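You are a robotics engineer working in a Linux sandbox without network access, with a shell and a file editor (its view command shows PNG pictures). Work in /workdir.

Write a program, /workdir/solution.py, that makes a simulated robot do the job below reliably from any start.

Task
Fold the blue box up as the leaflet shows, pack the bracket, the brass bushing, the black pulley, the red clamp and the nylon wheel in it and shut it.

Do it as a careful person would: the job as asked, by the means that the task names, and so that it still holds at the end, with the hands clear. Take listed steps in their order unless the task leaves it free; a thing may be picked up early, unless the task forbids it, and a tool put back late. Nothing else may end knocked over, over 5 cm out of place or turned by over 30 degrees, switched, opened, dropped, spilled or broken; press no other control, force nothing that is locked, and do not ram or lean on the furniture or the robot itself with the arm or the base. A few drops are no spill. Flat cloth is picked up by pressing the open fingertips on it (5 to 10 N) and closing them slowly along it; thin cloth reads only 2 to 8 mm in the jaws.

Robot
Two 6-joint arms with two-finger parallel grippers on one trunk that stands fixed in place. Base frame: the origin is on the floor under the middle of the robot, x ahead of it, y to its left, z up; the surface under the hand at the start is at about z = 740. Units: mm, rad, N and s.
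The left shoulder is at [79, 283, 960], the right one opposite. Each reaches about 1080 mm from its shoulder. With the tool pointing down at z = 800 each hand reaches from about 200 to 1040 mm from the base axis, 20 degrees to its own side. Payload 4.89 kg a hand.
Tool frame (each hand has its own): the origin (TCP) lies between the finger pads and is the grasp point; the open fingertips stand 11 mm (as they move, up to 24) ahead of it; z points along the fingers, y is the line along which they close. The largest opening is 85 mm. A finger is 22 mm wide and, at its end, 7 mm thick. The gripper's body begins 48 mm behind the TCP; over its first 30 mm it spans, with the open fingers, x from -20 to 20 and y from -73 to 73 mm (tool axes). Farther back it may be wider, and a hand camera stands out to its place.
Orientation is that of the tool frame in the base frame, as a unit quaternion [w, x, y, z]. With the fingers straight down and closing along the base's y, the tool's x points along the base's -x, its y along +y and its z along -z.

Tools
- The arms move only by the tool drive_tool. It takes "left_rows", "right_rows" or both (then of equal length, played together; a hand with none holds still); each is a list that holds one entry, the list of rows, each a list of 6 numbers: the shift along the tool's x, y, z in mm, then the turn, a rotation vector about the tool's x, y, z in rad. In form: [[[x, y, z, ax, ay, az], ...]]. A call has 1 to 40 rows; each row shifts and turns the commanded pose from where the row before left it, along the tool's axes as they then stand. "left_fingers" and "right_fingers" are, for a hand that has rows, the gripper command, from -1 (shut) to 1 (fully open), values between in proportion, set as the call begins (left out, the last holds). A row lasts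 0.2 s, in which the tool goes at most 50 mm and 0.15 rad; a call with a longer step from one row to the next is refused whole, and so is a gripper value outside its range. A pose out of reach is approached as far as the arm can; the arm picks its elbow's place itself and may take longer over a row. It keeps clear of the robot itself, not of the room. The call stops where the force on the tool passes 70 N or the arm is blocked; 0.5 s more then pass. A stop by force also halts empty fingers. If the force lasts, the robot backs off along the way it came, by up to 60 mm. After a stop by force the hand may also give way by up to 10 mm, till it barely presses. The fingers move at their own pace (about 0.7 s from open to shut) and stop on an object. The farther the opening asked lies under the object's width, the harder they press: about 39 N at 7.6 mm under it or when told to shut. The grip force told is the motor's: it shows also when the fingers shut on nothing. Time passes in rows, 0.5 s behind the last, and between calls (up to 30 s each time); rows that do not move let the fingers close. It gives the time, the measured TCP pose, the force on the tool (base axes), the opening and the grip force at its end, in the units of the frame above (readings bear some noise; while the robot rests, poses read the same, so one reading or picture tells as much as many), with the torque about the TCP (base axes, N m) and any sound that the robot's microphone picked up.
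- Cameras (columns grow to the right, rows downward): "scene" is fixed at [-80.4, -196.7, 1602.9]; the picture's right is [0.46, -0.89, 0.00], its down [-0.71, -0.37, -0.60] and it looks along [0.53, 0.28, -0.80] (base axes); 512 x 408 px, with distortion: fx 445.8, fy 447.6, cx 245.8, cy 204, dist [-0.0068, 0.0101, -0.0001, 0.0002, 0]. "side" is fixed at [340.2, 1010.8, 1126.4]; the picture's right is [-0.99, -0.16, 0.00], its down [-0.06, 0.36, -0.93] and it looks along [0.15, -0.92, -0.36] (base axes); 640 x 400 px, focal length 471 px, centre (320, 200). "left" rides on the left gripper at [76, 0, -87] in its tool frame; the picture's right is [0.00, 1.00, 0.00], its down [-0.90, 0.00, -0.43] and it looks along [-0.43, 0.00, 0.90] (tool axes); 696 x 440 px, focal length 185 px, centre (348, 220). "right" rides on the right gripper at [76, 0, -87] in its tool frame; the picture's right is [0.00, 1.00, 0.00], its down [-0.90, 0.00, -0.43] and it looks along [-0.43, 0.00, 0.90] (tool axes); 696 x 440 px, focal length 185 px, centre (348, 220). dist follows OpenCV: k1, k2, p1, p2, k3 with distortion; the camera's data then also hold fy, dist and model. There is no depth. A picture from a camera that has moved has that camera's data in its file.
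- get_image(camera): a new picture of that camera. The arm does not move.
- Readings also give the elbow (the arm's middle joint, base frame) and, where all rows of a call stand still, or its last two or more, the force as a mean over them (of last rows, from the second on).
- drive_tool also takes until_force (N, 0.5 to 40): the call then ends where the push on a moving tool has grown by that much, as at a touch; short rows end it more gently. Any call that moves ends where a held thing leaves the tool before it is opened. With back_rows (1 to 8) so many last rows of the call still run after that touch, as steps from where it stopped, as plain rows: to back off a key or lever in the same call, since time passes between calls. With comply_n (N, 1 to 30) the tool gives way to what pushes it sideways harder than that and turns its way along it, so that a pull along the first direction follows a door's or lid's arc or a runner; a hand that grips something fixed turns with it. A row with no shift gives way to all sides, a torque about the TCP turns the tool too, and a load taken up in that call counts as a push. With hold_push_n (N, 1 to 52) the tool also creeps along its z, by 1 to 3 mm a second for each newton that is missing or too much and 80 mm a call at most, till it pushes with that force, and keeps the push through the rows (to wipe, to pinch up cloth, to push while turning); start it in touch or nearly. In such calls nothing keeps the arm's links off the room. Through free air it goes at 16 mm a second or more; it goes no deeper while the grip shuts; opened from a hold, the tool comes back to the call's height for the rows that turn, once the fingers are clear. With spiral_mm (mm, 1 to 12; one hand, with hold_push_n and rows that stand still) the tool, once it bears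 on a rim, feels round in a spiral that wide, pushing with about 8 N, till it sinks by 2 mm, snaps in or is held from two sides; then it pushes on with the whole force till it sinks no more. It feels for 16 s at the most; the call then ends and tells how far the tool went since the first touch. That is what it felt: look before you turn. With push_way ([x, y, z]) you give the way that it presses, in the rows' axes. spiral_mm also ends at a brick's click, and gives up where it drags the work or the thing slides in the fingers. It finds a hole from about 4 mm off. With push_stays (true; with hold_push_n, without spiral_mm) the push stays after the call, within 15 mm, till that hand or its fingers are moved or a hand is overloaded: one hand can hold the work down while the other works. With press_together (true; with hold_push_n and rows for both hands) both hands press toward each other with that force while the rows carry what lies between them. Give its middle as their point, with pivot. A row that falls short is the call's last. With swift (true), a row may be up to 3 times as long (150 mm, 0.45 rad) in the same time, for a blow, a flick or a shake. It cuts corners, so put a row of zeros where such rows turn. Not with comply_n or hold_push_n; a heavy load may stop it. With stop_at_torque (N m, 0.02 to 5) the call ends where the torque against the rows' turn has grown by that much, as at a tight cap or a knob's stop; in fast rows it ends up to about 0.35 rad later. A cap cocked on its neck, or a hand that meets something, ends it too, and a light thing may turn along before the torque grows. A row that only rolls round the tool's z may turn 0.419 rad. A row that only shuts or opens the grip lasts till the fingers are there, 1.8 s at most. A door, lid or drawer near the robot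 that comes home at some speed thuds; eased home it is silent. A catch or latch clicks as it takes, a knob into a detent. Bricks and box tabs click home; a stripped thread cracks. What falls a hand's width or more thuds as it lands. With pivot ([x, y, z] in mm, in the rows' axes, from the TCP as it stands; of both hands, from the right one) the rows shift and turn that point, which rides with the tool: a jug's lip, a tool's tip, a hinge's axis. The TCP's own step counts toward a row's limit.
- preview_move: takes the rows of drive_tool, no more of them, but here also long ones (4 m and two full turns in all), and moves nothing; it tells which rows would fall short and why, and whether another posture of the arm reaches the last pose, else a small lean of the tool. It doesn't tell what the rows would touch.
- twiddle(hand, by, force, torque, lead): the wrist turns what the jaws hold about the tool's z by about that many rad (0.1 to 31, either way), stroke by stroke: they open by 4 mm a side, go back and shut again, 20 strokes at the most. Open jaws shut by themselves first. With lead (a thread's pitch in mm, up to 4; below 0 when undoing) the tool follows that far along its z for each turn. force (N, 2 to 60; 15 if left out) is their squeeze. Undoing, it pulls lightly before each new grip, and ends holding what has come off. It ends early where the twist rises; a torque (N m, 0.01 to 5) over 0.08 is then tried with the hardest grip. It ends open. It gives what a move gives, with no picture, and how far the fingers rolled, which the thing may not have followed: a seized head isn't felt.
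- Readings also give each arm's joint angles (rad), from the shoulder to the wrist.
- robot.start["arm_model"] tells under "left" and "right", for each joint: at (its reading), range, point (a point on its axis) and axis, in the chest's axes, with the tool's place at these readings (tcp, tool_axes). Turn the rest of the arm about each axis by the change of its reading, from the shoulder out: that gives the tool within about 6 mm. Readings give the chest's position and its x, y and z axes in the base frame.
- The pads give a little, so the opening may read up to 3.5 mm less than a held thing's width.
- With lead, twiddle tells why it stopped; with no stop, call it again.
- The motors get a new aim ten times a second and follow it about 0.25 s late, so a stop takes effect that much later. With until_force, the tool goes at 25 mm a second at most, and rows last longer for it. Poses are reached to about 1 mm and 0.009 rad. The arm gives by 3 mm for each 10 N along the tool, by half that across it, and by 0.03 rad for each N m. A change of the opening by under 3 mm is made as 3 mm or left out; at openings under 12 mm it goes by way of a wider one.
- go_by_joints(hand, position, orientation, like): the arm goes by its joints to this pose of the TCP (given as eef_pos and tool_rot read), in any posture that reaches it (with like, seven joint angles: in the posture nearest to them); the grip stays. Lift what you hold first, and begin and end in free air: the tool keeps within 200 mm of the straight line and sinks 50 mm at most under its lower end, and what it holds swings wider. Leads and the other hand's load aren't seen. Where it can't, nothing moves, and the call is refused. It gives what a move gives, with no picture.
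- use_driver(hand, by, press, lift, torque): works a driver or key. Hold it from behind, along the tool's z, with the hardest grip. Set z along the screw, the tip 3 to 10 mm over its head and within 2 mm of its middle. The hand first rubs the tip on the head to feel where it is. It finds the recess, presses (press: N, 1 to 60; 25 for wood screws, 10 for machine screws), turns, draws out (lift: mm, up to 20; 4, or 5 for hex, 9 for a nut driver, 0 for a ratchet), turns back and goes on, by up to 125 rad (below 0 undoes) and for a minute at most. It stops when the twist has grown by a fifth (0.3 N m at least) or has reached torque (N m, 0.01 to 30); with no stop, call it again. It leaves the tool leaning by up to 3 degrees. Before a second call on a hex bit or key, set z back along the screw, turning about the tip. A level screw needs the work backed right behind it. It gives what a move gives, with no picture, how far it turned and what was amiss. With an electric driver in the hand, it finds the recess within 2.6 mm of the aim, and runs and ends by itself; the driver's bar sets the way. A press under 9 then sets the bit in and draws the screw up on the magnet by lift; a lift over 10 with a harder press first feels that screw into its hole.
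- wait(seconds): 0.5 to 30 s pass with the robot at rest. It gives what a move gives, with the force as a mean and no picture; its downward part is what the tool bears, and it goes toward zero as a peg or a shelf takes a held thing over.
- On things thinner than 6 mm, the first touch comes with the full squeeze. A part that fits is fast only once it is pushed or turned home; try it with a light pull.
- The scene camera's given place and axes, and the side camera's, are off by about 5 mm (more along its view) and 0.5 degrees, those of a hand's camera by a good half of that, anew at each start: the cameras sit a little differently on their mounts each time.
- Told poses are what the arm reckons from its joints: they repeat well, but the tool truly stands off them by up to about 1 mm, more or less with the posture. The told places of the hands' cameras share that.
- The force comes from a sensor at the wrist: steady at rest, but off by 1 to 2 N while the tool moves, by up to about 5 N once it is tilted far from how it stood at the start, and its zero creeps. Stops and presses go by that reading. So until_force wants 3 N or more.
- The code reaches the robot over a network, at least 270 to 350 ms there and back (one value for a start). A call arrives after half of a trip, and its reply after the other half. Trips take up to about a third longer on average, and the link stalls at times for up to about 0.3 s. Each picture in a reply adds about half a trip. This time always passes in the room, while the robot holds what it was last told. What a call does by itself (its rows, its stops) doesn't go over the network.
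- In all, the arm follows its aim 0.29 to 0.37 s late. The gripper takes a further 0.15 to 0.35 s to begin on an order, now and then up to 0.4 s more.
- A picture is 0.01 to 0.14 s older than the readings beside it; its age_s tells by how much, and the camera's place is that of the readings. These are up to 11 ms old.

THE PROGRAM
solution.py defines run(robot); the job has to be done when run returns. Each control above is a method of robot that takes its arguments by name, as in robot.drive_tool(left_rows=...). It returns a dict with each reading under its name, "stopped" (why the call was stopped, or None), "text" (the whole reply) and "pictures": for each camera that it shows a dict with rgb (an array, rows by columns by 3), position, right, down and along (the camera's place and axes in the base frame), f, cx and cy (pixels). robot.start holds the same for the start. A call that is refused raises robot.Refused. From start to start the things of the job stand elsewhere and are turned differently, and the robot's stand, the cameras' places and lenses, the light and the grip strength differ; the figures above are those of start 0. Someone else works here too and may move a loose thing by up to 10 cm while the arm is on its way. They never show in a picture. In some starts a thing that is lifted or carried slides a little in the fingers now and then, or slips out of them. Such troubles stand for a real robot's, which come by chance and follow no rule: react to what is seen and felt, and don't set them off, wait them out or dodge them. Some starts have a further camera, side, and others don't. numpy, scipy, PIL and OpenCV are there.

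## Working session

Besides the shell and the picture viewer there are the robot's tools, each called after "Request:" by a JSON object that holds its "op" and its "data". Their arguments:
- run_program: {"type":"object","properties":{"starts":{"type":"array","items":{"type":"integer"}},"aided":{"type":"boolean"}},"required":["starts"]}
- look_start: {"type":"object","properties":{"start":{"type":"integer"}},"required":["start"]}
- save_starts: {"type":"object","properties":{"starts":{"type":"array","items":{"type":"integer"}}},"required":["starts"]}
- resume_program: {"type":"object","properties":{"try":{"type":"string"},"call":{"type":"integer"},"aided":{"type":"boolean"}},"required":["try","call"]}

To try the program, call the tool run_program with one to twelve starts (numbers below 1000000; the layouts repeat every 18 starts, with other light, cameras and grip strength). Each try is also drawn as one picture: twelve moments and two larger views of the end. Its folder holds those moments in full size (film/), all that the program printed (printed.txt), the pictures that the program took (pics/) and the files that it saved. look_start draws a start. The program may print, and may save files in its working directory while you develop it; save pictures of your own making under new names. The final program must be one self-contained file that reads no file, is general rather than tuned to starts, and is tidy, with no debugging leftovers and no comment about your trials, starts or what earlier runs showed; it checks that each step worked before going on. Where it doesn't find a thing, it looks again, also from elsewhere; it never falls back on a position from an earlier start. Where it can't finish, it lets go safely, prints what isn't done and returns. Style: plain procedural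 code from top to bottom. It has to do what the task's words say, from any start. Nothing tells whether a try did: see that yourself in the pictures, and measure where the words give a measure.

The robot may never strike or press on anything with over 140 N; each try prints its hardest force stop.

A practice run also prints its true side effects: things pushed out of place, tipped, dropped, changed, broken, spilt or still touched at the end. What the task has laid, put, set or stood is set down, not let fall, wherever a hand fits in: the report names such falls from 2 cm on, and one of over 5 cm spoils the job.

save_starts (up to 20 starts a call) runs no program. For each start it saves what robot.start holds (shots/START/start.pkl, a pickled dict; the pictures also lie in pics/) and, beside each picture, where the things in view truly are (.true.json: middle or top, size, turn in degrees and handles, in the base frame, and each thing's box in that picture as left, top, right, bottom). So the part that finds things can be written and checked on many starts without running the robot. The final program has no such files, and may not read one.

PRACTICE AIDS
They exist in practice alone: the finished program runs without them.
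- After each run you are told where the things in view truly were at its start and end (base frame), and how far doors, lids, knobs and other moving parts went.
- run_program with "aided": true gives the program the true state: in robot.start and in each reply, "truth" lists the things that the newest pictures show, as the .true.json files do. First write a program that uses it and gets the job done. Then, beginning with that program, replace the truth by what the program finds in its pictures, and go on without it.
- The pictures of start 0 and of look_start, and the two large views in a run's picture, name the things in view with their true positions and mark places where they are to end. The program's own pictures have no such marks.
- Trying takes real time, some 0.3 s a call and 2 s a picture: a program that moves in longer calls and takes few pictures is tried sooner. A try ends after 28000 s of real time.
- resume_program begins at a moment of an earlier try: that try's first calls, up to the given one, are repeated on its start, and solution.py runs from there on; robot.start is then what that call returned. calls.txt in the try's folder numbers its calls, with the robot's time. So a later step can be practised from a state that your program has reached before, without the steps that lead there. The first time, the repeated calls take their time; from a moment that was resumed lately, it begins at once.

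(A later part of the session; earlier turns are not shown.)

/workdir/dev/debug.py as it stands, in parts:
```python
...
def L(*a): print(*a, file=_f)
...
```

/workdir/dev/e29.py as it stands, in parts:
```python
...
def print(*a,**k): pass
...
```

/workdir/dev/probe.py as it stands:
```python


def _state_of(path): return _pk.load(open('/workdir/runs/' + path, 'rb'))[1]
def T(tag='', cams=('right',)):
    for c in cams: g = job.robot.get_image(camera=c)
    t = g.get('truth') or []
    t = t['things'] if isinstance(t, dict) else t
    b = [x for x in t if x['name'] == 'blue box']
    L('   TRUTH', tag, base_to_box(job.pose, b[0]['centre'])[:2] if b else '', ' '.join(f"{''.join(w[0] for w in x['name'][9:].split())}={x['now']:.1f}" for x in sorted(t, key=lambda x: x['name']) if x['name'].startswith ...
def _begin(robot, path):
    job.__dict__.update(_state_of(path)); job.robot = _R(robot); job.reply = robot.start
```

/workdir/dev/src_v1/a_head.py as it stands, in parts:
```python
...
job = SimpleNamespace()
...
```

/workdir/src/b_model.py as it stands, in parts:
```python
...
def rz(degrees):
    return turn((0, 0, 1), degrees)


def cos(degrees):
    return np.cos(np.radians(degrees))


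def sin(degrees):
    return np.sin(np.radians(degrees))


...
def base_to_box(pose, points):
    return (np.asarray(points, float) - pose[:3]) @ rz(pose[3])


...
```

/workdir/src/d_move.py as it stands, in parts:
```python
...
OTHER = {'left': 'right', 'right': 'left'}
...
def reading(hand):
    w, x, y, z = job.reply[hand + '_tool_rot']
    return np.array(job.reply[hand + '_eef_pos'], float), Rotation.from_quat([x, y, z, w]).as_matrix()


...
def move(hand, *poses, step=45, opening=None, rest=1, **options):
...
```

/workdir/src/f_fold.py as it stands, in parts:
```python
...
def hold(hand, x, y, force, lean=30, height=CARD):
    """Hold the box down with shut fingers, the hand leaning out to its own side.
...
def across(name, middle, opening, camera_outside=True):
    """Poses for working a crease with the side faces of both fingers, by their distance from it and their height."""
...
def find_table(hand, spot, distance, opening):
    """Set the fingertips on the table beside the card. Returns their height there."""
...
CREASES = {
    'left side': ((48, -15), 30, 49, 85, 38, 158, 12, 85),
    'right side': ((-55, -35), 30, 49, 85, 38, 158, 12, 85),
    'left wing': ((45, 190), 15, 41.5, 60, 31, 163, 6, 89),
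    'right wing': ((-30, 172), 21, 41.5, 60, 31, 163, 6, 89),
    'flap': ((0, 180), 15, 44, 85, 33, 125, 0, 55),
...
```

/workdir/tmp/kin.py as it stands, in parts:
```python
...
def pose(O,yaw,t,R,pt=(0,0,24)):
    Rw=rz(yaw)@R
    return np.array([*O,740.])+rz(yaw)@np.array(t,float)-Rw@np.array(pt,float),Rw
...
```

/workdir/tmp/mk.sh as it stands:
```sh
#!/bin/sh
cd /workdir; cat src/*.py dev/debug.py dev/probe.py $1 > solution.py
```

```bash
cd /workdir; grep -n -B14 -A8 "passed its limit" runs/063_start107/log.txt | cut -c1-220; echo; grep -n "roll_front_wall\|== inspect" runs/063_start7/log.txt | cut -c1-240 | head -50
```

```text
92-#84 PIC right calibrate>look
93-#85 194s calibrate>look R [ 29.8 -19.8  79.1] F [0.5 0.4 0.7] w 84.8   
94-#86 PIC right calibrate>look
95-== calibrate [510.9 145.7 740.   -2.4] err [-0.1 -1.3  0.6] true  {'left': array([-1.3,  1.5,  2.3, -0.1,  0.5, -0.2,  0.1]), 'right': array([ 0. ,  1. , -5.8, -0.2,  0.2,  0.2, -0. ])}
96-== STEP 1 folding the left side after call 86
97-#87 196s crease>hold>rise R [ 29.3 -20.3 173.4] F [ 0.3 -0.1  0. ] w 84.8   
98-#88 201s crease>hold R [47.5 -5.9 34. ] F [-0.2 -0.3  0.2] w 0.0   
99-#89 203s crease>hold>descend R [47.6 -5.7 12. ] F [-0.4  0.1  0.5] w 0.0   
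100-#90 206s crease>hold>press R [47.7 -5.2  7.7] F [-9.9 -5.  40.3] w 0.0   
101-#91 210s crease>lift_edge>find_table L [-155.6    0.3   29.7] F [-0.7 -0.2 -0.4] w 85.2   
102-#92 212s crease>lift_edge>find_table>descend L [-155.8   -0.4    3.4] F [0.1 0.3 0.7] w 85.2   
103-#93 215s crease>lift_edge>find_table>press L [-155.7   -0.    -0.5] F [-0.9 -0.9  3.5] w 85.5   
104-#94 217s crease>lift_edge>find_table>press L [-155.4    0.1   -0.6] F [-0.6 -0.5  3.1] w 85.2   
105-#95 220s crease>lift_edge>find_table>press L [-155.5    0.1   -0.6] F [1.5 1.1 5.8] w 85.2   
106:#96 222s crease>lift_edge L [-147.6    0.4   -0. ] F [-1.3 -0.6  2.5] w 85.2 stopped in row 8 (right hand): the force on the tool passed its limit at 70 N (the readings are from after the stop); the commanded pose is
107-#97 224s withdraw>rise R [  48.3 -118.3  197.2] F [-0.8 -0.9 -0.1] w 0.0   
108-#98 226s withdraw>rise L [-145.4    0.   212.3] F [ 0.2  0.1 -0.4] w 85.2   
109-#99 231s withdraw>park R [  -4.2 -646.8  314.9] F [ 0.6  0.1 -0.2] w 0.0   
110-#100 234s withdraw>park L [-45.  352.5 328.1] F [ 0.4 -0.1  0.3] w 85.2   
111-#101 238s survey>look_round>look L [ 14.2 208.7 288.1] F [0.3 0.2 0.3] w 85.2   
112-#102 PIC left survey>look_round>look
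113-#103 242s survey>look_round>look L [153.3  60.7 287.5] F [-0.2 -0.   0.2] w 85.2   
114-#104 PIC left survey>look_round>look

85:== inspect left left side [89.0] [527.8 145.5 740.5   0.1] err [-1.2  0.5  0.1] true lbe=-15 ls=88
103:== inspect left right side [91.0] [528.  145.  740.5   0.6] err [-1.   0.  -0.4] true rbe=-18 lbe=-15 rs=89 rfe=-18 ls=85
124:== inspect right right front ear left front ear [94.0, 106.0] [530.6 145.9 740.5   1.4] err [-1.4 -1.1  0.4] true rbe=-18 lbe=-15 rs=89 rfe=89 lfe=93 ls=88
126:#117 332s lock_front_wall>roll_front_wall>hold>park R [ -66.2 -643.5  327. ] F [ 0.3  0.4 -0.2] w 85.2   
127:#118 337s lock_front_wall>roll_front_wall>hold L [ 0.  64.1 33.9] F [-0.9  0.9  0.4] w 0.0   
128:#119 339s lock_front_wall>roll_front_wall>hold>descend L [-0.2 64.4 11.5] F [-0.6  0.9  0.5] w 0.0   
129:#120 341s lock_front_wall>roll_front_wall>hold>press L [ 0.3 64.5  6.8] F [-9.3 -1.  38.6] w 0.0   
130:#121 346s lock_front_wall>roll_front_wall>find_table R [   0.6 -209.    30.7] F [-0.1  0.1  0.2] w 85.2   
131:#122 349s lock_front_wall>roll_front_wall>find_table>descend R [   1.1 -208.4    3.4] F [ 0.7  0.9 -0.1] w 85.2   
132:#123 351s lock_front_wall>roll_front_wall>find_table>press R [   1.2 -209.3   -0.1] F [-0.7 -2.3  4.6] w 85.5   
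133:#124 355s lock_front_wall>roll_front_wall R [   1.2 -190.7   33.5] F [  0.8 -11.2   3.8] w 85.2   
134:#125 356s lock_front_wall>roll_front_wall R [   0.7 -205.7    0.1] F [0.2 0.1 0.1] w 85.2   
135:#126 361s lock_front_wall>roll_front_wall R [   0.7 -115.6   98. ] F [ 0.8 -1.6  1.8] w 85.2   
136:#127 363s lock_front_wall>roll_front_wall R [  0.6 -97.6  72.3] F [ 0.2 -1.7  1.6] w 85.2   
137:#128 367s lock_front_wall>roll_front_wall R [  1.4 -71.5  54.5] F [-1.5 -2.6  5.4] w 85.5   
138:#129 370s lock_front_wall>roll_front_wall R [  2.8 -46.9  51.1] F [0.1 0.4 3.3] w 85.5 stopped in row 10 (right hand): the force on the tool changed by as much as was asked; the commanded pose now lies on the row's line, as far along as
159:#148 426s lock_front_wall>roll_front_wall>hold L [-0.3 63.9 33.5] F [-0.8  0.8  0.7] w 0.0   
160:#149 428s lock_front_wall>roll_front_wall>hold>descend L [-0.4 63.9 11.8] F [-1.2  0.6  0.6] w 0.0   
161:#150 430s lock_front_wall>roll_front_wall>hold>press L [-0.5 64.2  7. ] F [-8.3 -1.1 38.3] w 0.0   
162:#151 436s lock_front_wall>roll_front_wall R [   1.3 -171.5   31.1] F [0.2 0.4 0.4] w 85.2   
163:#152 439s lock_front_wall>roll_front_wall R [  0.1 -97.9  71.8] F [ 0.2 -0.  -0.4] w 85.2   
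164:#153 444s lock_front_wall>roll_front_wall R [  0.3 -71.3  54.6] F [0.2 0.4 4.2] w 85.5   
165:#154 447s lock_front_wall>roll_front_wall R [  0.2 -46.1  25.8] F [0.7 2.4 5.6] w 85.5   
166:#155 450s lock_front_wall>roll_front_wall>press L [ 0.4 64.3  6.9] F [-9.1  0.8 49.4] w 0.0   
167:#156 453s lock_front_wall>roll_front_wall R [ -0.1 -46.    7.6] F [-0.5  3.8  0.3] w 85.2   
168:#157 455s lock_front_wall>roll_front_wall>press R [ -0.3 -51.1   7.2] F [ 1.3 13.2 -0.6] w 85.2   
169:#158 458s lock_front_wall>roll_front_wall>press R [ -0.5 -55.    7.4] F [ 2.1 15.5 -0.2] w 85.2   
170:#159 460s lock_front_wall>roll_front_wall>press R [ -0.4 -59.4   7.8] F [ 1.6 16.   0.8] w 85.2   
171:#160 463s lock_front_wall>roll_front_wall>press R [ -0.5 -63.6   8. ] F [ 1.  17.1 -0.1] w 85.2   
172:#161 465s lock_front_wall>roll_front_wall>press R [ -0.5 -70.1   7.9] F [ 2.  27.9 -1.9] w 85.5   
173:#162 468s lock_front_wall>roll_front_wall R [  0.2 -52.1  97.1] F [ 0.3  0.4 -0.9] w 85.2   
174:#163 470s lock_front_wall>roll_front_wall>inspect>rise R [ -0.5 -40.2 142.3] F [ 0.7  0.2 -1. ] w 85.2   
175:#164 472s lock_front_wall>roll_front_wall>inspect>park>rise L [ -0.3 152.5 142.1] F [-1.   0.4 -0.1] w 0.0   
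176:#165 476s lock_front_wall>roll_front_wall>inspect>park L [-44.6 351.7 315.6] F [-0.3 -0.5  0.1] w 0.0   
177:#166 481s lock_front_wall>roll_front_wall>inspect>look R [ 55.8  -0.1 203.2] F [ 0.1  0.2 -0.5] w 85.2   
178:#167 PIC right lock_front_wall>roll_front_wall>inspect>look
179:== inspect right front wall [90.0] [533.8 148.1 740.5   0.7] err [-0.2 -0.9 -0.3] true rbe=-18 lbe=-15 rs=90 rfe=90 fw=90 wt=79 iw=100 lfe=90 ls=90
187:== inspect right front wall left side right side [90.0, 90.0, 93.0] [534.2 148.1 740.5   0.7] err [-0.8 -0.9 -0.3] true rbe=-18 lbe=-15 rs=90 rfe=90 fw=89 wt=90 iw=89 lfe=90 ls=90
206:== inspect left right back ear left back ear [94.0, 97.0] [533.9 147.9 740.5   0.6] err [-1.1 -0.1 -0.4] true rbe=91 lbe=94 rs=90 rfe=90 fw=89 wt=90 iw=89 lfe=90 ls=90
211:== inspect right back wall [0.0] [533.4 147.3 740.5   0.5] err [-1.6 -0.7 -0.5] true rbe=91 lbe=94 rs=90 rfe=90 fw=89 wt=90 iw=89 lfe=90 ls=90
231:== inspect right back wall [35.0] [533.4 146.2 740.5   0.1] err [-1.6 -0.8  0.1] true bw=36 rbe=91 lbe=94 rs=90 rfe=90 fw=89 wt=90 iw=90 lfe=90 ls=90
250:== inspect left back wall left wing [-28.0, 96.0] [533.4 143.9 740.5  -0.1] err [ -1.6 -14.1  -0.1] true bw=31 rbe=90 lbe=94 rs=90 rfe=90 fw=89 wt=90 iw=90 lfe=90 ls=90
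269:== inspect left back wall right wing [-29.0, 98.0] [535.7 139.7 740.5   0.4] err [ -1.3 -14.3  -0.6] true rlw=94 bw=31 rbe=90 lbe=93 rs=90 rfe=90 fw=89 wt=90 iw=90 lfe=90 ls=90
288:== inspect left back wall flap [31.0, 67.0] [536.9 138.8 740.5   0.3] err [-0.1 -0.2 -0.7] true rlw=94 bw=30 rbe=90 lf=65 llw=93 lbe=93 rs=90 rfe=90 fw=89 wt=90 iw=90 lfe=90 ls=90
374:== inspect right [] [535.5 137.6 740.5   0.2] err [-1.5 -1.4 -0.8] true rlw=94 bw=30 rbe=90 lf=64 llw=93 lbe=93 rs=90 rfe=90 fw=89 wt=90 iw=90 lfe=90 ls=90
```

View /workdir/runs/063_start107/film.png

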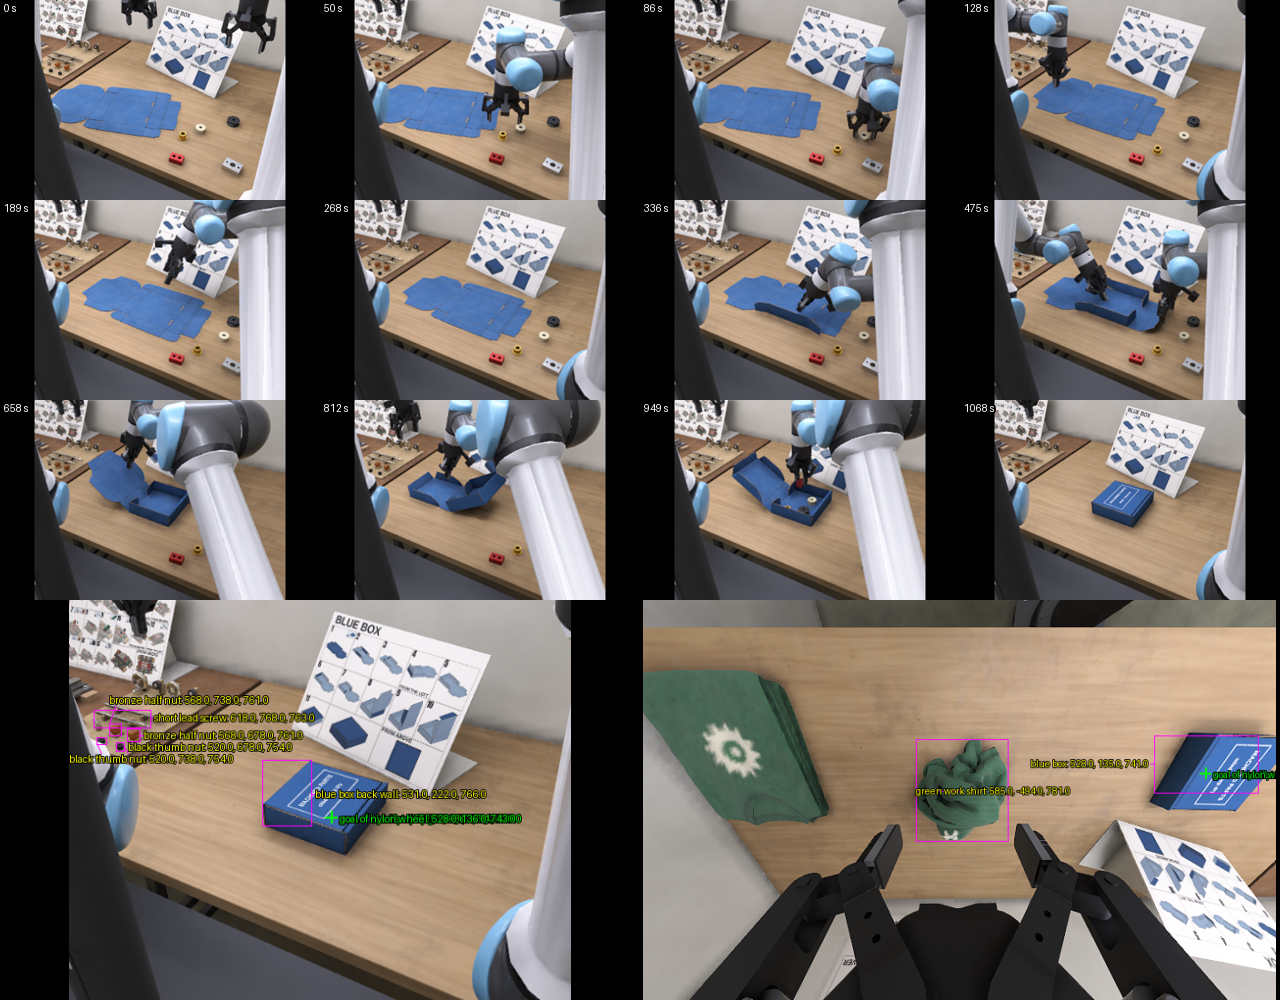

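```bash
cd /workdir; cat > tmp/x1.py <<'EOF'
def run(robot):
    _begin(robot, '063_start107/snap_86.pkl')
    job.aim = {h: reading(h) for h in OTHER}
    place, lean, length, opening, radius, bend, seconds, least = CREASES['left side']
    spot = across('left side', 0, opening)
    hold('right', *place, 40, lean)
    table = find_table('left', spot, length + 5, opening)
    def show(tag):
        R = rz(job.pose[3])
        L(tag, 'RF', np.array(job.reply['right_wrist_force']) @ R, 'Rpos', base_to_box(job.pose, reading('right')[0]), 'LF', np.array(job.reply['left_wrist_force']) @ R)
        T(tag, ('left',))
    show('start')
    for gap in (1, -1.5, -4, -6, -7.5, -9, -9):
        move('left', spot(length + gap, table), rest=1); show(gap)
    for angle in (6.5, 13, 19.5, 26):
        move('left', spot(length * cos(angle) - 9, table + length * sin(angle)), rest=1); show(angle)
EOF
tmp/mk.sh tmp/x1.py; sed -n 84,100p runs/063_start107/calls.txt | cut -c1-200
```

```text
84 189.8 s get_image
85 193.5 s drive_tool
86 193.8 s get_image
87 196.3 s drive_tool
88 201.1 s drive_tool
89 203.2 s drive_tool
90 205.6 s drive_tool
91 210.1 s drive_tool
92 212.5 s drive_tool
93 214.8 s drive_tool
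94 217.2 s drive_tool
95 219.6 s drive_tool
96 222.0 s drive_tool
97 224.2 s drive_tool
98 226.4 s drive_tool
99 230.6 s drive_tool
100 233.5 s drive_tool
```

Request:
{"op": "resume_program", "data": {"try": "063_start107", "call": 86, "aided": true}}

```text
start 107: the program ran to its end; ended at 236 s after 30 calls; force stops 0; side effects: parts box is still touched; parts box left side is still touched; picture: runs/064_start107/film.png
truly, at the start (base frame, mm): blue box middle [455.0, 244.0, 741.0], turned 15.0 degrees; bracket middle [349.0, -186.0, 749.0], turned -99.0 degrees; blue box inside top [455.0, 246.0, 743.0], turned 15.0 degrees; brass bushing middle [404.0, -1.0, 750.0], turned 32.0 degrees; black pulley middle [558.0, -135.0, 749.0], turned 73.0 degrees; red clamp middle [300.0, -25.0, 749.0], turned 94.0 degrees; nylon wheel middle [463.0, -43.0, 750.0], turned -6.0 degrees; blue box right side middle [567.0, 275.0, 741.0], turned to 0.0 degrees (shut 90.0, open 0.0); blue box right back ear middle [538.0, 382.0, 741.0], turned to 0.0 degrees (shut 90.0, open 0.0); box leaflet middle [832.0, 143.0, 873.0], turned -108.0 degrees; blue box right front ear middle [597.0, 167.0, 741.0], turned to -0.0 degrees (shut 90.0, open 0.0); blue box back wall middle [426.0, 352.0, 741.0], turned to -0.0 degrees (shut 90.0, open 0.0); blue box right lid wing middle [499.0, 485.0, 741.0], turned to 0.0 degrees (shut 90.0, open 0.0); blue box front wall middle [485.0, 137.0, 741.0], turned to -0.0 degrees (shut 90.0, open 0.0); blue box wall top middle [493.0, 110.0, 741.0], turned to -0.0 degrees (shut 90.0, open 0.0); blue box inner wall middle [500.0, 84.0, 741.0], turned to -0.0 degrees (shut 90.0, open 0.0)
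truly, at the end (base frame, mm): blue box middle [515.0, 148.0, 741.0], turned -3.0 degrees; bracket middle [349.0, -186.0, 749.0], turned -99.0 degrees; blue box inside top [515.0, 150.0, 743.0], turned -3.0 degrees; brass bushing middle [364.0, -69.0, 750.0], turned 33.0 degrees; black pulley middle [558.0, -135.0, 749.0], turned 73.0 degrees; red clamp middle [300.0, -25.0, 749.0], turned 94.0 degrees; nylon wheel middle [462.0, -127.0, 750.0], turned -6.0 degrees; blue box left side middle [401.0, 153.0, 752.0], turned to 24.4 degrees (shut 90.0, open 0.0); blue box right side middle [631.0, 143.0, 741.0], turned to 0.1 degrees (shut 90.0, open 0.0); blue box front wall middle [510.0, 37.0, 742.0], turned to 0.0 degrees (shut 90.0, open 0.0); blue box left front ear middle [396.0, 41.0, 752.0], turned to 0.0 degrees (shut 90.0, open 0.0); blue box right front ear middle [626.0, 31.0, 742.0], turned to 0.2 degrees (shut 90.0, open 0.0); blue box left back ear middle [406.0, 264.0, 752.0], turned to 0.1 degrees (shut 90.0, open 0.0); blue box wall top middle [509.0, 9.0, 742.0], turned to 0.4 degrees (shut 90.0, open 0.0); blue box back wall middle [520.0, 259.0, 741.0], turned to 0.1 degrees (shut 90.0, open 0.0); blue box right back ear middle [636.0, 254.0, 742.0], turned to 0.1 degrees (shut 90.0, open 0.0)
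truly, parts that move: blue box right side turns from 90 (shut) to 0 (open) degrees: 0 at the start, 0 to 0.1 on the way, 0.1 at the end; blue box right back ear turns from 90 (shut) to 0 (open) degrees: 0 at the start, 0 to 0.1 on the way, 0.1 at the end; blue box right front ear turns from 90 (shut) to 0 (open) degrees: -0 at the start, -0 to 0.3 on the way, 0.2 at the end; blue box back wall turns from 90 (shut) to 0 (open) degrees: -0 at the start, -0.1 to 0.1 on the way, 0.1 at the end; blue box right lid wing turns from 90 (shut) to 0 (open) degrees: 0 at the start, 0 to 0.3 on the way, 0.3 at the end; blue box front wall turns from 90 (shut) to 0 (open) degrees: -0 at the start, -0 to -0 on the way, 0 at the end; blue box wall top turns from 90 (shut) to 0 (open) degrees: -0 at the start, -0.2 to 0.4 on the way, 0.4 at the end; blue box inner wall turns from 90 (shut) to 0 (open) degrees: -0 at the start, -0 to 0.3 on the way, 0.2 at the end
```

```bash
cd /workdir; grep -v PIC runs/064_start107/log.txt | cut -c1-200
```

```text
#1 196s hold>rise R [ 29.2 -20.3 173.1] F [ 0.7 -0.4  0.5] w 84.8   
#2 201s hold R [48.  -5.7 33.8] F [-0.6 -0.8  0.4] w 0.0   
#3 203s hold>descend R [47.9 -5.7 11.9] F [-0.6 -0.8  0.7] w 0.0   
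#4 205s hold>press R [48.1 -5.3  7.9] F [-10.8  -6.   40. ] w 0.0   
#5 210s find_table L [-153.     0.6   28.7] F [ 0.1  0.  -0.3] w 85.2   
#6 212s find_table>descend L [-157.2   -0.7    3.2] F [-0.   0.1  0.2] w 85.2   
#7 214s find_table>press L [-157.    -0.5   -0.1] F [-0.6  0.8  6.2] w 85.2   
start RF [-9.5 -5.  39.6] Rpos [ 48.3 -17.3  28.5] LF [-0.6  0.8  6.2]
   TRUTH start [0.  2.3] 
#9 216s  L [-152.7   -0.4    0.2] F [-0.4 -0.2 -0.3] w 85.2   
1 RF [-9.2 -5.  39.7] Rpos [ 48.4 -17.3  28.5] LF [-0.4 -0.2 -0.3]
   TRUTH 1 [0.  2.3] 
#11 218s  L [-151.3   -0.2    0.6] F [-1.4  0.  -0.2] w 85.2   
-1.5 RF [-9.  -4.6 39.7] Rpos [ 48.4 -17.3  28.5] LF [-1.4  0.  -0.2]
   TRUTH -1.5 [0.  2.3] 
#13 220s  L [-151.1   -0.3    0.2] F [-8.8  0.9  0.8] w 85.2   
-4 RF [-8.3 -4.7 39.2] Rpos [ 48.7 -17.4  28.4] LF [-8.8  0.9  0.8]
   TRUTH -4 [1.  2.3] 
#15 222s  L [-149.7   -0.3    0.3] F [-13.    1.4   1.9] w 85.2   
-6 RF [-5.2 -3.1 38.1] Rpos [ 49.7 -17.1  28.6] LF [-13.    1.4   1.9]
   TRUTH -6 [2.  2.4] 
#17 224s  L [-149.     0.1    0.3] F [-14.1   0.9   2.1] w 85.2   
-7.5 RF [-4.5 -4.  39.4] Rpos [ 50.3 -17.   28.6] LF [-14.1   0.9   2.1]
   TRUTH -7.5 [2.  2.4] 
#19 226s  L [-148.7    0.1    0.3] F [-15.3   0.5   2.6] w 85.2   
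-9 RF [-3.5 -3.6 39.6] Rpos [ 50.6 -16.9  28.6] LF [-15.3   0.5   2.6]
   TRUTH -9 [3.  2.4] 
#21 228s  L [-148.5    0.2    0.3] F [-15.1   0.4   2.5] w 85.2   
-9 RF [-2.1 -2.1 39.1] Rpos [ 50.8 -17.   28.6] LF [-15.1   0.4   2.5]
   TRUTH -9 [3.  2.4] 
#23 230s  L [-147.8   -0.1    4.4] F [-15.    2.9  -1. ] w 85.2   
6.5 RF [-1.1 -1.9 39.2] Rpos [ 51.2 -17.1  28.6] LF [-15.    2.9  -1. ]
   TRUTH 6.5 [3.  2.4] ls=4.7
#25 232s  L [-146.7    0.1    9.6] F [-12.5   0.2  -2. ] w 85.2   
13 RF [-1.  -1.8 39.1] Rpos [ 51.5 -17.1  28.6] LF [-12.5   0.2  -2. ]
   TRUTH 13 [4.  2.5] ls=10.9
#27 233s  L [-145.4    0.1   14.9] F [-12.5   0.4  -0.9] w 85.2   
19.5 RF [-0.3 -1.6 39. ] Rpos [ 51.6 -17.1  28.6] LF [-12.5   0.4  -0.9]
   TRUTH 19.5 [4.  2.5] ls=17.5
#29 235s  L [-143.1    0.2   20.3] F [-14.3   1.    0.7] w 85.2   
26 RF [ 0.3 -1.4 38.7] Rpos [ 51.8 -17.   28.5] LF [-14.3   1.    0.7]
   TRUTH 26 [4.  2.5] ls=24.3
```

```bash
cd /workdir; cat > tmp/x1.py <<'EOF'
def run(robot):
    _begin(robot, '063_start107/snap_86.pkl')
    print(robot.start['text'])
    R = rz(job.pose[3])
    print('RF', np.array(job.reply['right_wrist_force']) @ R, 'Rpos', base_to_box(job.pose, reading('right')[0]), 'LF', np.array(job.reply['left_wrist_force']) @ R)
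    T('', ('left', 'right', 'scene'))
EOF
tmp/mk.sh tmp/x1.py
```

```text
(no output)
```

Request:
{"op": "resume_program", "data": {"try": "063_start107", "call": 96, "aided": true}}

```text
start 107: the program ran to its end; ended at 224 s after 3 calls; force stops 1, the hardest at 70 N; side effects: parts box is still touched; picture: runs/065_start107/film.png
truly, at the start (base frame, mm): blue box middle [455.0, 244.0, 741.0], turned 15.0 degrees; bracket middle [349.0, -186.0, 749.0], turned -99.0 degrees; blue box inside top [455.0, 246.0, 743.0], turned 15.0 degrees; brass bushing middle [404.0, -1.0, 750.0], turned 32.0 degrees; black pulley middle [558.0, -135.0, 749.0], turned 73.0 degrees; red clamp middle [300.0, -25.0, 749.0], turned 94.0 degrees; nylon wheel middle [463.0, -43.0, 750.0], turned -6.0 degrees; blue box right side middle [567.0, 275.0, 741.0], turned to 0.0 degrees (shut 90.0, open 0.0); blue box right back ear middle [538.0, 382.0, 741.0], turned to 0.0 degrees (shut 90.0, open 0.0); box leaflet middle [832.0, 143.0, 873.0], turned -108.0 degrees; blue box right front ear middle [597.0, 167.0, 741.0], turned to -0.0 degrees (shut 90.0, open 0.0); blue box back wall middle [426.0, 352.0, 741.0], turned to -0.0 degrees (shut 90.0, open 0.0); blue box right lid wing middle [499.0, 485.0, 741.0], turned to 0.0 degrees (shut 90.0, open 0.0); blue box front wall middle [485.0, 137.0, 741.0], turned to -0.0 degrees (shut 90.0, open 0.0); blue box wall top middle [493.0, 110.0, 741.0], turned to -0.0 degrees (shut 90.0, open 0.0); blue box inner wall middle [500.0, 84.0, 741.0], turned to -0.0 degrees (shut 90.0, open 0.0)
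truly, at the end (base frame, mm): blue box middle [516.0, 148.0, 741.0], turned -3.0 degrees; bracket middle [349.0, -186.0, 749.0], turned -99.0 degrees; blue box inside top [517.0, 150.0, 743.0], turned -3.0 degrees; brass bushing middle [364.0, -69.0, 750.0], turned 33.0 degrees; black pulley middle [558.0, -135.0, 749.0], turned 73.0 degrees; red clamp middle [300.0, -25.0, 749.0], turned 94.0 degrees; nylon wheel middle [462.0, -127.0, 750.0], turned -6.0 degrees; blue box left side middle [400.0, 153.0, 742.0], turned to 0.0 degrees (shut 90.0, open 0.0); blue box right side middle [632.0, 143.0, 742.0], turned to 0.3 degrees (shut 90.0, open 0.0); blue box front wall middle [511.0, 37.0, 742.0], turned to 0.1 degrees (shut 90.0, open 0.0); blue box left front ear middle [395.0, 41.0, 742.0], turned to 0.0 degrees (shut 90.0, open 0.0); blue box right front ear middle [627.0, 31.0, 742.0], turned to 0.2 degrees (shut 90.0, open 0.0); blue box left back ear middle [406.0, 264.0, 742.0], turned to 0.3 degrees (shut 90.0, open 0.0); blue box wall top middle [510.0, 9.0, 742.0], turned to 0.4 degrees (shut 90.0, open 0.0); blue box back wall middle [521.0, 259.0, 741.0], turned to 0.0 degrees (shut 90.0, open 0.0); blue box right back ear middle [637.0, 254.0, 742.0], turned to 0.4 degrees (shut 90.0, open 0.0)
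truly, parts that move: blue box right side turns from 90 (shut) to 0 (open) degrees: 0 at the start, 0 to 0.3 on the way, 0.3 at the end; blue box right back ear turns from 90 (shut) to 0 (open) degrees: 0 at the start, 0 to 0.4 on the way, 0.4 at the end; blue box right front ear turns from 90 (shut) to 0 (open) degrees: -0 at the start, -0 to 0.2 on the way, 0.2 at the end; blue box back wall turns from 90 (shut) to 0 (open) degrees: -0 at the start, -0.1 to 0.1 on the way, 0 at the end; blue box right lid wing turns from 90 (shut) to 0 (open) degrees: 0 at the start, 0 to 0 on the way, 0 at the end; blue box front wall turns from 90 (shut) to 0 (open) degrees: -0 at the start, -0 to 0.1 on the way, 0.1 at the end; blue box wall top turns from 90 (shut) to 0 (open) degrees: -0 at the start, -0 to 0.4 on the way, 0.4 at the end; blue box inner wall turns from 90 (shut) to 0 (open) degrees: -0 at the start, -0 to 0.2 on the way, 0.2 at the end
t: 222.0
left_eef_pos: [363.6, 152.0, 750.7]
left_tool_rot: [-0.004, 0.024, 1.0, 0.0]
left_wrist_force: [-1.3, -0.5, 2.5]
left_moment: [-0.01, -0.01, 0.01]
left_grip_width: 85.2
left_gripper_force: 0.4
left_joint angles: [0.384, 0.346, 0.0, 2.431, 2.768, 1.567, 0.337]
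left_elbow: [191.3, 359.9, 1359.9]
right_eef_pos: [561.4, 126.4, 769.1]
right_tool_rot: [0.195, -0.669, 0.696, 0.177]
right_wrist_force: [-1.1, -2.1, 4.2]
right_moment: [0.0, -0.15, -0.05]
right_grip_width: 0.0
right_gripper_force: 14.6
right_joint angles: [0.503, 0.792, 0.0, 1.696, 2.798, 1.129, -0.958]
right_elbow: [322.1, -268.0, 1259.2]
left joints allow a turn about the tool's z of: [3.316, -2.618]
chest position: [-0.1, -0.2, 959.9]
chest axes: [[1.0, 0.0, 0.0001], [0.0, 1.0, 0.0001], [-0.0001, -0.0001, 1.0]]
stops so far: 1, the hardest at 70 N
stopped in row 8 (right hand): the force on the tool passed its limit at 70 N (the readings are from after the stop); the commanded pose is now the measured one
RF [-1.  -2.1  4.2] Rpos [ 51.3 -17.2  29.1] LF [-1.3 -0.6  2.5]
```

```bash
cd /workdir; for d in runs/063_* runs/056_start138 runs/056_start139; do echo "--- $d"; grep -E "shut_lid|lid_angle" $d/log.txt | grep -E "lower_lid |lower_lid>hold>press|== " | cut -c1-130; grep "== inspect right \[\]" $d/log.txt | cut -c1-200; done | cut -c1-200 | head -150
```

```text
--- runs/063_start107
#380 1003s shut_lid>lower_lid>hold>press R [ -0.6 -73.2  57.2] F [-4.  -3.2 15.9] w 0.0   
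#381 1007s shut_lid>lower_lid L [ -2.2 319.6  66.3] F [0.8 0.2 0.6] w 0.0   
#382 1010s shut_lid>lower_lid L [  1.3  98.4 186.8] F [0.1 0.7 0.9] w 0.0   
#383 1013s shut_lid>lower_lid L [  0.9  95.9 118.4] F [0.7 0.3 1.6] w 0.0   
#384 1016s shut_lid>lower_lid L [  0.7  47.9 101.6] F [0.2 2.  2.2] w 0.0   
#385 1018s shut_lid>lower_lid R [  -1.2 -110.2   93.6] F [-0.4 -1.2  0. ] w 0.0   
#386 1022s shut_lid>lower_lid R [   0.3 -125.9  197.3] F [ 1.  -0.2  0.3] w 69.9   
#387 1024s shut_lid>lower_lid L [ 1.1 32.1 83.8] F [0.5 0.9 2.3] w 0.0   
#388 1026s shut_lid>lower_lid R [  0.7 -59.8 106.1] F [-0.4  0.3 -0.2] w 70.5   
#389 1030s shut_lid>lower_lid L [ 0.8 97.5 31.8] F [0.3 0.6 0.6] w 0.0   
#390 1032s shut_lid>lower_lid R [  1.  -29.8  92. ] F [-0.2 -2.7  1.8] w 70.9   
#391 1036s shut_lid>lower_lid R [  0.5 -36.1  65.8] F [-0.3 -2.6  0.7] w 70.9   
#392 1038s shut_lid>lower_lid R [  0.5 -70.3  72.2] F [-1.   0.2  0.4] w 70.5   
#393 1041s shut_lid>lower_lid R [  0.1 -71.2  36.2] F [ 0.1 -1.1  0.3] w 69.9   
#394 1043s shut_lid>lower_lid R [  0.3 -90.6  81.7] F [-0.7 -1.6 -0.4] w 69.9   
#395 1044s shut_lid>lower_lid L [  0.4 139.7  53.7] F [ 0.9 -0.5  0.8] w 0.0   
== lid_angle 96.0 [529.8 131.2 740.   -1.5] err [ 1.8 -3.8  0.5] true rbe=90 rs=91 bw=33 rlw=95 l=93 rfe=90 lbe=90 fw=89 wt=89 iw=
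== inspect right [] [529.3 138.9 740.   -0.9] err [ 1.3 -2.1  0.1] true rbe=92 rs=91 bw=33 rlw=95 rfe=90 lbe=93 fw=89 wt=89 iw=90 lfe=90 ls=91 lf=66 llw=94
--- runs/063_start122
#374 994s shut_lid>lower_lid>hold>press R [  0.2 -73.3  57.1] F [-2.3 -3.7 14.7] w 0.0   
#375 998s shut_lid>lower_lid L [  1.1 319.2  59.7] F [0.3 0.  1. ] w 0.0   
#376 1002s shut_lid>lower_lid L [ -1.3  99.6 187.3] F [0.3 0.7 0. ] w 0.0   
#377 1005s shut_lid>lower_lid L [ -1.1  97.7 119.4] F [-0.2  0.3  0.8] w 0.0   
#378 1008s shut_lid>lower_lid L [ -1.2  49.  102.5] F [-1.3  1.1  0.8] w 0.0   
#379 1010s shut_lid>lower_lid R [   0.2 -110.5   94.5] F [ 0.9 -2.4 -0.1] w 0.0   
#380 1014s shut_lid>lower_lid R [  -0.6 -125.5  196.8] F [-0.7  0.3 -0.4] w 69.9   
#381 1016s shut_lid>lower_lid L [-0.7 33.3 84.4] F [ 0.1 -0.1  3.3] w 0.0   
#382 1019s shut_lid>lower_lid R [ -0.1 -59.6 105.4] F [-0.8 -0.   0.2] w 70.3   
#383 1022s shut_lid>lower_lid L [-0.5 98.5 33.1] F [ 0.1 -0.1 -0.4] w 0.0   
#384 1025s shut_lid>lower_lid R [ -0.5 -30.2  91. ] F [-1.3 -3.3  1.7] w 70.3   
#385 1028s shut_lid>lower_lid R [ -0.2 -36.6  64.2] F [-0.1 -2.5  1.4] w 70.3   
#386 1030s shut_lid>lower_lid R [ -0.  -70.6  71.3] F [-0.4 -1.1  0.8] w 70.3   
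#387 1033s shut_lid>lower_lid R [ -0.4 -71.4  35.6] F [-0.1 -1.9  2.4] w 70.3   
#388 1035s shut_lid>lower_lid R [  0.3 -90.9  81.1] F [-0.5 -1.9  0.4] w 69.9   
#389 1037s shut_lid>lower_lid L [ -0.1 140.6  54.6] F [-0.1 -1.  -0.4] w 0.0   
== lid_angle 92.0 [527.  131.3 739.8  -7.1] err [-1.  -1.7 -0.1] true rbe=90 rlw=96 bw=30 rs=91 l=93 lf=86 lbe=90 llw=93 rfe=90 fw
== inspect right [] [526.2 134.3 739.8  -7.4] err [-1.8 -0.7  0.6] true rbe=91 rlw=96 bw=30 rs=91 lf=65 lbe=92 llw=94 rfe=90 fw=89 wt=90 iw=89 lfe=90 ls=91
--- runs/063_start123
#343 896s shut_lid>lower_lid>hold>press R [  0.7 -74.1  57.4] F [-2.1  0.2 14.7] w 0.0   
#344 900s shut_lid>lower_lid L [  0.3 327.2  41.5] F [1.3 0.9 0.1] w 0.0   
#345 904s shut_lid>lower_lid L [  0.7  98.1 186. ] F [1.3 1.1 0.3] w 0.0   
#346 907s shut_lid>lower_lid L [  0.9  95.9 117. ] F [-0.1  1.5 -0.6] w 0.0   
#347 910s shut_lid>lower_lid L [  0.9  46.9 100.6] F [-1.   1.1 -1.3] w 0.0   
#348 911s shut_lid>lower_lid R [  -0.  -111.4   95.1] F [1.2 0.7 0.5] w 0.0   
#349 916s shut_lid>lower_lid R [   0.2 -126.1  197.1] F [-0.3 -0.9 -0.3] w 70.0   
#350 918s shut_lid>lower_lid L [ 1.3 31.5 82.8] F [1.  0.6 1.7] w 0.0   
#351 920s shut_lid>lower_lid R [  1.  -59.7 105.5] F [-0.5  0.1  0.8] w 70.0   
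#352 924s shut_lid>lower_lid L [ 1.2 97.1 30.9] F [ 0.5  0.7 -1.1] w 0.0   
#353 926s shut_lid>lower_lid R [  0.9 -30.4  92.1] F [-0.6 -3.2  2. ] w 70.3   
#354 929s shut_lid>lower_lid R [  1.  -37.1  64.8] F [ 0.4 -2.7  1.8] w 70.3   
#355 931s shut_lid>lower_lid R [  0.4 -70.9  71.8] F [0.7 1.3 1.1] w 70.0   
#356 934s shut_lid>lower_lid R [  0.4 -71.9  35.7] F [1.  0.7 1.6] w 70.0   
#357 936s shut_lid>lower_lid R [  1.  -91.9  81.9] F [0.6 0.2 0.8] w 70.0   
#358 938s shut_lid>lower_lid L [  0.6 138.5  52.4] F [-0.8  0.3 -2.1] w 0.0   
== lid_angle 92.0 [476.6 -13.8 739.5   0.6] err [-0.4 -1.8 -0.4] true rlw=97 rbe=90 l=94 lf=86 rs=91 rfe=90 bw=29 fw=89 wt=90 iw=9
== inspect right [] [475.1  -7.5 739.5   0.4] err [-1.9  0.5  0.4] true rlw=97 rbe=90 lf=64 rs=91 rfe=90 bw=29 fw=89 wt=89 iw=90 lfe=90 ls=91 lbe=94 llw=94
--- runs/063_start124
#366 952s shut_lid>lower_lid>hold>press R [ -0.7 -73.4  57.3] F [-2.8 -0.8 14.3] w 0.0   
#367 956s shut_lid>lower_lid L [ -0.3 318.   65.8] F [-0.3  0.2  0.2] w 0.0   
#368 960s shut_lid>lower_lid L [ -2.4  99.4 187.8] F [-0.2  0.9 -0.8] w 0.0   
#369 963s shut_lid>lower_lid L [ -2.2  97.4 118.7] F [-1.2  2.  -0.1] w 0.0   
#370 966s shut_lid>lower_lid L [ -2.   48.6 102.6] F [-1.1  3.3  0.5] w 0.0   
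#371 967s shut_lid>lower_lid R [  -1.  -110.2   92.6] F [ 0.3 -0.4 -3.1] w 0.0   
#372 971s shut_lid>lower_lid R [   0.8 -125.6  198. ] F [ 0.  -0.4 -0.3] w 70.0   
#373 974s shut_lid>lower_lid L [-1.7 32.8 84.8] F [-1.   1.4  2.5] w 0.0   
#374 976s shut_lid>lower_lid R [  0.6 -59.2 106.5] F [0.4 0.1 0.3] w 70.0   
#375 979s shut_lid>lower_lid L [-1.9 98.2 33.1] F [-1.3  1.5  0. ] w 0.0   
#376 982s shut_lid>lower_lid R [  0.5 -30.5  92.3] F [-0.7 -3.2  1.3] w 70.4   
#377 985s shut_lid>lower_lid R [  0.8 -36.2  65.4] F [-0.  -2.4 -0.5] w 70.4   
#378 987s shut_lid>lower_lid R [  0.6 -70.1  72.6] F [ 0.6  0.9 -0.5] w 70.0   
#379 990s shut_lid>lower_lid R [  0.7 -71.3  36.2] F [ 0.5 -0.3 -1. ] w 70.0   
#380 992s shut_lid>lower_lid R [  1.  -90.6  81.9] F [ 0.2 -0.5 -2.4] w 70.0   
#381 994s shut_lid>lower_lid L [ -1.1 140.2  54.8] F [-1.4  0.7 -0.2] w 0.0   
== lid_angle 93.0 [497.3  58.4 740.   -4.9] err [-0.7 -0.6  0.1] true bw=32 lbe=90 l=93 rbe=90 llw=95 ls=91 rlw=96 rs=91 rfe=90 fw
== inspect right [] [496.4  62.5 740.   -4.4] err [-0.6  0.5  0.6] true bw=32 lbe=92 rbe=90 llw=95 ls=91 rlw=96 rs=91 rfe=90 fw=89 wt=89 iw=90 lfe=90 lf=66
--- runs/063_start127
#373 980s shut_lid>lower_lid>hold>press R [  0.1 -73.1  57.1] F [-3.6 -0.5 16.1] w 0.0   
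#374 984s shut_lid>lower_lid L [ -1.2 318.4  66.2] F [ 1.3  0.6 -0.7] w 0.0   
#375 988s shut_lid>lower_lid L [ -2.   99.3 187.9] F [0.9 2.  0.4] w 0.0   
#376 991s shut_lid>lower_lid L [ -1.9  97.3 119.1] F [1.9 1.7 1.3] w 0.0   
#377 994s shut_lid>lower_lid L [ -1.8  49.  103. ] F [1.9 2.3 1.5] w 0.0   
#378 995s shut_lid>lower_lid R [   0.7 -110.4   94.9] F [ 0.2 -1.  -1.3] w 0.0   
#379 999s shut_lid>lower_lid R [   0.3 -125.5  197.1] F [-0.3  0.2 -0.5] w 70.3   
#380 1002s shut_lid>lower_lid L [-1.6 33.1 85. ] F [1.3 2.4 2.9] w 0.0   
#381 1004s shut_lid>lower_lid R [  0.4 -59.3 106.5] F [0.7 0.5 0.9] w 70.3   
#382 1008s shut_lid>lower_lid L [-1.9 98.4 32.2] F [ 1.2  0.2 -0.1] w 0.0   
#383 1010s shut_lid>lower_lid R [  0.4 -29.8  92.2] F [-0.3 -2.6  1.1] w 70.7   
#384 1013s shut_lid>lower_lid R [  0.5 -35.8  65.7] F [ 0.  -2.5  0.8] w 70.7   
#385 1015s shut_lid>lower_lid R [  0.4 -70.1  71.7] F [-0.5  0.4  0.3] w 70.3   
#386 1019s shut_lid>lower_lid R [  0.3 -70.5  36.5] F [ 0.1 -0.3  1. ] w 70.3   
#387 1021s shut_lid>lower_lid R [ -0.  -90.6  81.5] F [ 0.1 -0.9 -1.1] w 70.3   
#388 1022s shut_lid>lower_lid L [ -1.8 140.3  54.4] F [ 1.2 -0.9 -0.2] w 0.0   
== lid_angle 94.0 [493.3  -9.4 739.7  14.9] err [ 0.3 -0.4 -0.1] true rlw=96 rbe=92 l=92 bw=32 lf=87 rs=91 llw=93 rfe=90 fw=89 wt=
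== inspect right [] [490.8  -5.4 739.7  15.2] err [-0.2 -0.4  0.2] true rlw=96 rbe=91 bw=32 lf=66 rs=91 llw=93 rfe=90 fw=89 wt=89 iw=90 lfe=90 ls=91 lbe=93
--- runs/063_start7
#344 948s shut_lid>lower_lid>hold>press R [ -0.3 -73.7  56.2] F [-3.1 -0.9 14.8] w 0.0   
#345 952s shut_lid>lower_lid L [  0.6 318.1  66.3] F [-0.3  0.   0.5] w 0.0   
#346 956s shut_lid>lower_lid L [  2.1  99.7 187.9] F [-0.4  0.8  0.7] w 0.0   
#347 959s shut_lid>lower_lid L [  2.6  97.  119.6] F [-0.3  1.9  0.3] w 0.0   
#348 962s shut_lid>lower_lid L [  2.4  48.8 103.2] F [0.  2.3 1.6] w 0.0   
#349 963s shut_lid>lower_lid R [  -0.6 -110.7   93.8] F [-0.2  0.2 -0.1] w 0.0   
#350 968s shut_lid>lower_lid R [   0.6 -124.9  197.9] F [ 0.6  0.7 -0.5] w 70.0   
#351 970s shut_lid>lower_lid L [ 3.1 32.2 84.9] F [-1.4  0.6  3. ] w 0.0   
#352 972s shut_lid>lower_lid R [ -0.2 -58.3 107.2] F [0.8 1.2 0.5] w 70.0   
#353 976s shut_lid>lower_lid L [ 2.3 98.3 32.7] F [-1.1  1.2  0.7] w 0.0   
#354 978s shut_lid>lower_lid R [ -0.3 -29.4  92.8] F [ 0.5 -2.1  1.2] w 70.5   
#355 982s shut_lid>lower_lid R [ -0.8 -35.3  66.1] F [ 0.4 -2.1  0.6] w 70.5   
#356 984s shut_lid>lower_lid R [ -0.5 -69.1  72.5] F [0.3 1.1 0.3] w 70.0   
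#357 987s shut_lid>lower_lid R [ -0.5 -70.2  37.1] F [-0.2  0.5  0.8] w 70.0   
#358 989s shut_lid>lower_lid R [ -0.2 -89.5  82. ] F [ 0.4  0.3 -0.1] w 70.0   
#359 991s shut_lid>lower_lid L [  2.6 139.9  54.8] F [-0.6  0.6  0.7] w 0.0   
== lid_angle 96.0 [537.5 131.8 740.5  -0.3] err [ 0.5 -3.2 -0.3] true l=92 rlw=94 bw=30 rbe=91 lf=88 llw=93 lbe=93 rs=90 rfe=90 fw
== inspect right [] [535.5 137.6 740.5   0.2] err [-1.5 -1.4 -0.8] true rlw=94 bw=30 rbe=90 lf=64 llw=93 lbe=93 rs=90 rfe=90 fw=89 wt=90 iw=90 lfe=90 ls=90
--- runs/056_start138
#329 884s shut_lid>lower_lid>hold>press R [ -0.1 -73.   57.1] F [-2.3 -2.3 16.2] w 0.0   
#330 889s shut_lid>lower_lid L [ -1.  318.7  67.2] F [0.1 0.3 0.7] w 0.0   
#331 893s shut_lid>lower_lid L [ -0.6  98.3 187. ] F [0.2 0.9 0.6] w 0.0   
#332 895s shut_lid>lower_lid L [ -0.7  96.6 118.1] F [-0.6  1.1 -0.7] w 0.0   
#333 898s shut_lid>lower_lid L [ -1.2  48.7 101. ] F [-0.1  2.7 -0.4] w 0.0   
#334 900s shut_lid>lower_lid R [   0.5 -110.7   93.2] F [-0.2 -0.3  0.5] w 0.0   
#335 904s shut_lid>lower_lid R [  -0.7 -125.4  198.4] F [ 0.8 -0.5 -0.8] w 70.9   
#336 906s shut_lid>lower_lid L [-1.1 32.9 83.4] F [-0.   3.1  0.6] w 0.0   
#337 909s shut_lid>lower_lid R [ -0.5 -59.4 106.5] F [1.  0.5 0.5] w 70.9   
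#338 912s shut_lid>lower_lid L [-1.  99.1 31.4] F [-0.5  1.5 -0.7] w 0.0   
#339 915s shut_lid>lower_lid R [ -0.5 -29.6  92.8] F [ 1.7 -3.3  1.7] w 71.3   
#340 918s shut_lid>lower_lid R [ -0.5 -36.   66.4] F [-0.1 -1.4  0.8] w 71.3   
#341 920s shut_lid>lower_lid R [ -1.3 -69.7  72.7] F [0.7 1.1 1.3] w 70.9   
#342 923s shut_lid>lower_lid R [ -0.7 -65.5  59.4] F [-6.6  7.8 41.7] w 76.7   
#343 926s shut_lid>lower_lid R [ -0.8 -90.6  83.1] F [-0.3 -0.2  0.3] w 70.6   
#344 927s shut_lid>lower_lid L [ -0.9 140.6  53.4] F [ 0.1  0.3 -0.9] w 0.0   
== lid_angle 1.0 [479.1 145.  739.9 -15.2] err [ 3.1 10.   0.8] true bw=32 lbe=93 l=43 llw=94 rbe=90 ls=90 rlw=96 lf=67 rs=90 rfe=
#372 1002s shut_lid>lower_lid>hold>press R [  0.9 -72.6  57. ] F [-2.1 -2.2 14.5] w 0.0   
#373 1006s shut_lid>lower_lid L [ -0.4 289.8 110.1] F [ 0.4 -0.2  0.6] w 0.0   
#374 1009s shut_lid>lower_lid L [ -0.2  99.3 187.9] F [ 0.6 -0.2  0.5] w 0.0   
#375 1012s shut_lid>lower_lid L [ -0.1  96.5 119.3] F [-0.7  0.9 -0.7] w 0.0   
#376 1015s shut_lid>lower_lid L [  0.3  48.8 104.6] F [0.2 3.1 3.5] w 0.0   
#377 1016s shut_lid>lower_lid R [   0.5 -109.5   93.8] F [-0.1  0.3  0.4] w 0.0   
#378 1021s shut_lid>lower_lid R [   0.1 -125.5  197.6] F [ 0.7  0.  -0.4] w 69.8   
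#379 1023s shut_lid>lower_lid L [-0.1 33.  85.2] F [-0.4  0.5  0.6] w 0.0   
#380 1026s shut_lid>lower_lid R [  0.2 -59.8 105.5] F [0.5 0.3 0.1] w 69.8   
#381 1029s shut_lid>lower_lid L [-0.4 98.6 33.3] F [-0.5  1.5 -0.5] w 0.0   
#382 1031s shut_lid>lower_lid R [  0.2 -30.1  92. ] F [ 1.9 -3.4  1.4] w 70.6   
#383 1034s shut_lid>lower_lid R [ -0.2 -36.3  64.9] F [ 0.3 -2.5  0.8] w 69.8   
#384 1036s shut_lid>lower_lid R [  0.3 -70.3  72. ] F [0.5 1.2 1. ] w 69.8   
#385 1040s shut_lid>lower_lid R [ -0.1 -71.8  35.8] F [ 0.  -0.4  1.5] w 69.8   
#386 1042s shut_lid>lower_lid R [ -0.2 -90.8  81.9] F [0.5 0.2 0.4] w 69.8   
#387 1043s shut_lid>lower_lid L [ -0.1 140.5  55.4] F [ 0.   0.2 -0.9] w 0.0   
== lid_angle 93.0 [474.6 123.9 739.9 -16.2] err [ 0.6 -5.1 -0.2] true bw=47 lbe=89 l=93 llw=92 rbe=89 ls=90 rlw=93 lf=86 rs=90 rfe
== inspect right [] [482.2 158.9 739.9 -15.1] err [ 0.2 -2.1 -0.1] true bw=32 lbe=93 llw=94 rbe=92 ls=90 rlw=96 lf=66 rs=90 rfe=90 fw=89 wt=89 iw=90 lfe=90
```

```bash
cd /workdir; cat > tmp/x1.py <<'EOF'
def run(robot):
    _begin(robot, '056_start138/snap_323.pkl')
    job.pose = np.array([482.2, 158.9, 739.9, -15.1])
    R = rz(job.pose[3])
    L('RF', np.array(job.reply['right_wrist_force']) @ R, 'Rpos', base_to_box(job.pose, reading('right')[0]), 'LF', np.array(job.reply['left_wrist_force']) @ R)
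    for c in ('left', 'right', 'scene', 'side'):
        try: T('', (c,))
        except Exception as e: L(c, e)
EOF
tmp/mk.sh tmp/x1.py
```

```text
(no output)
```

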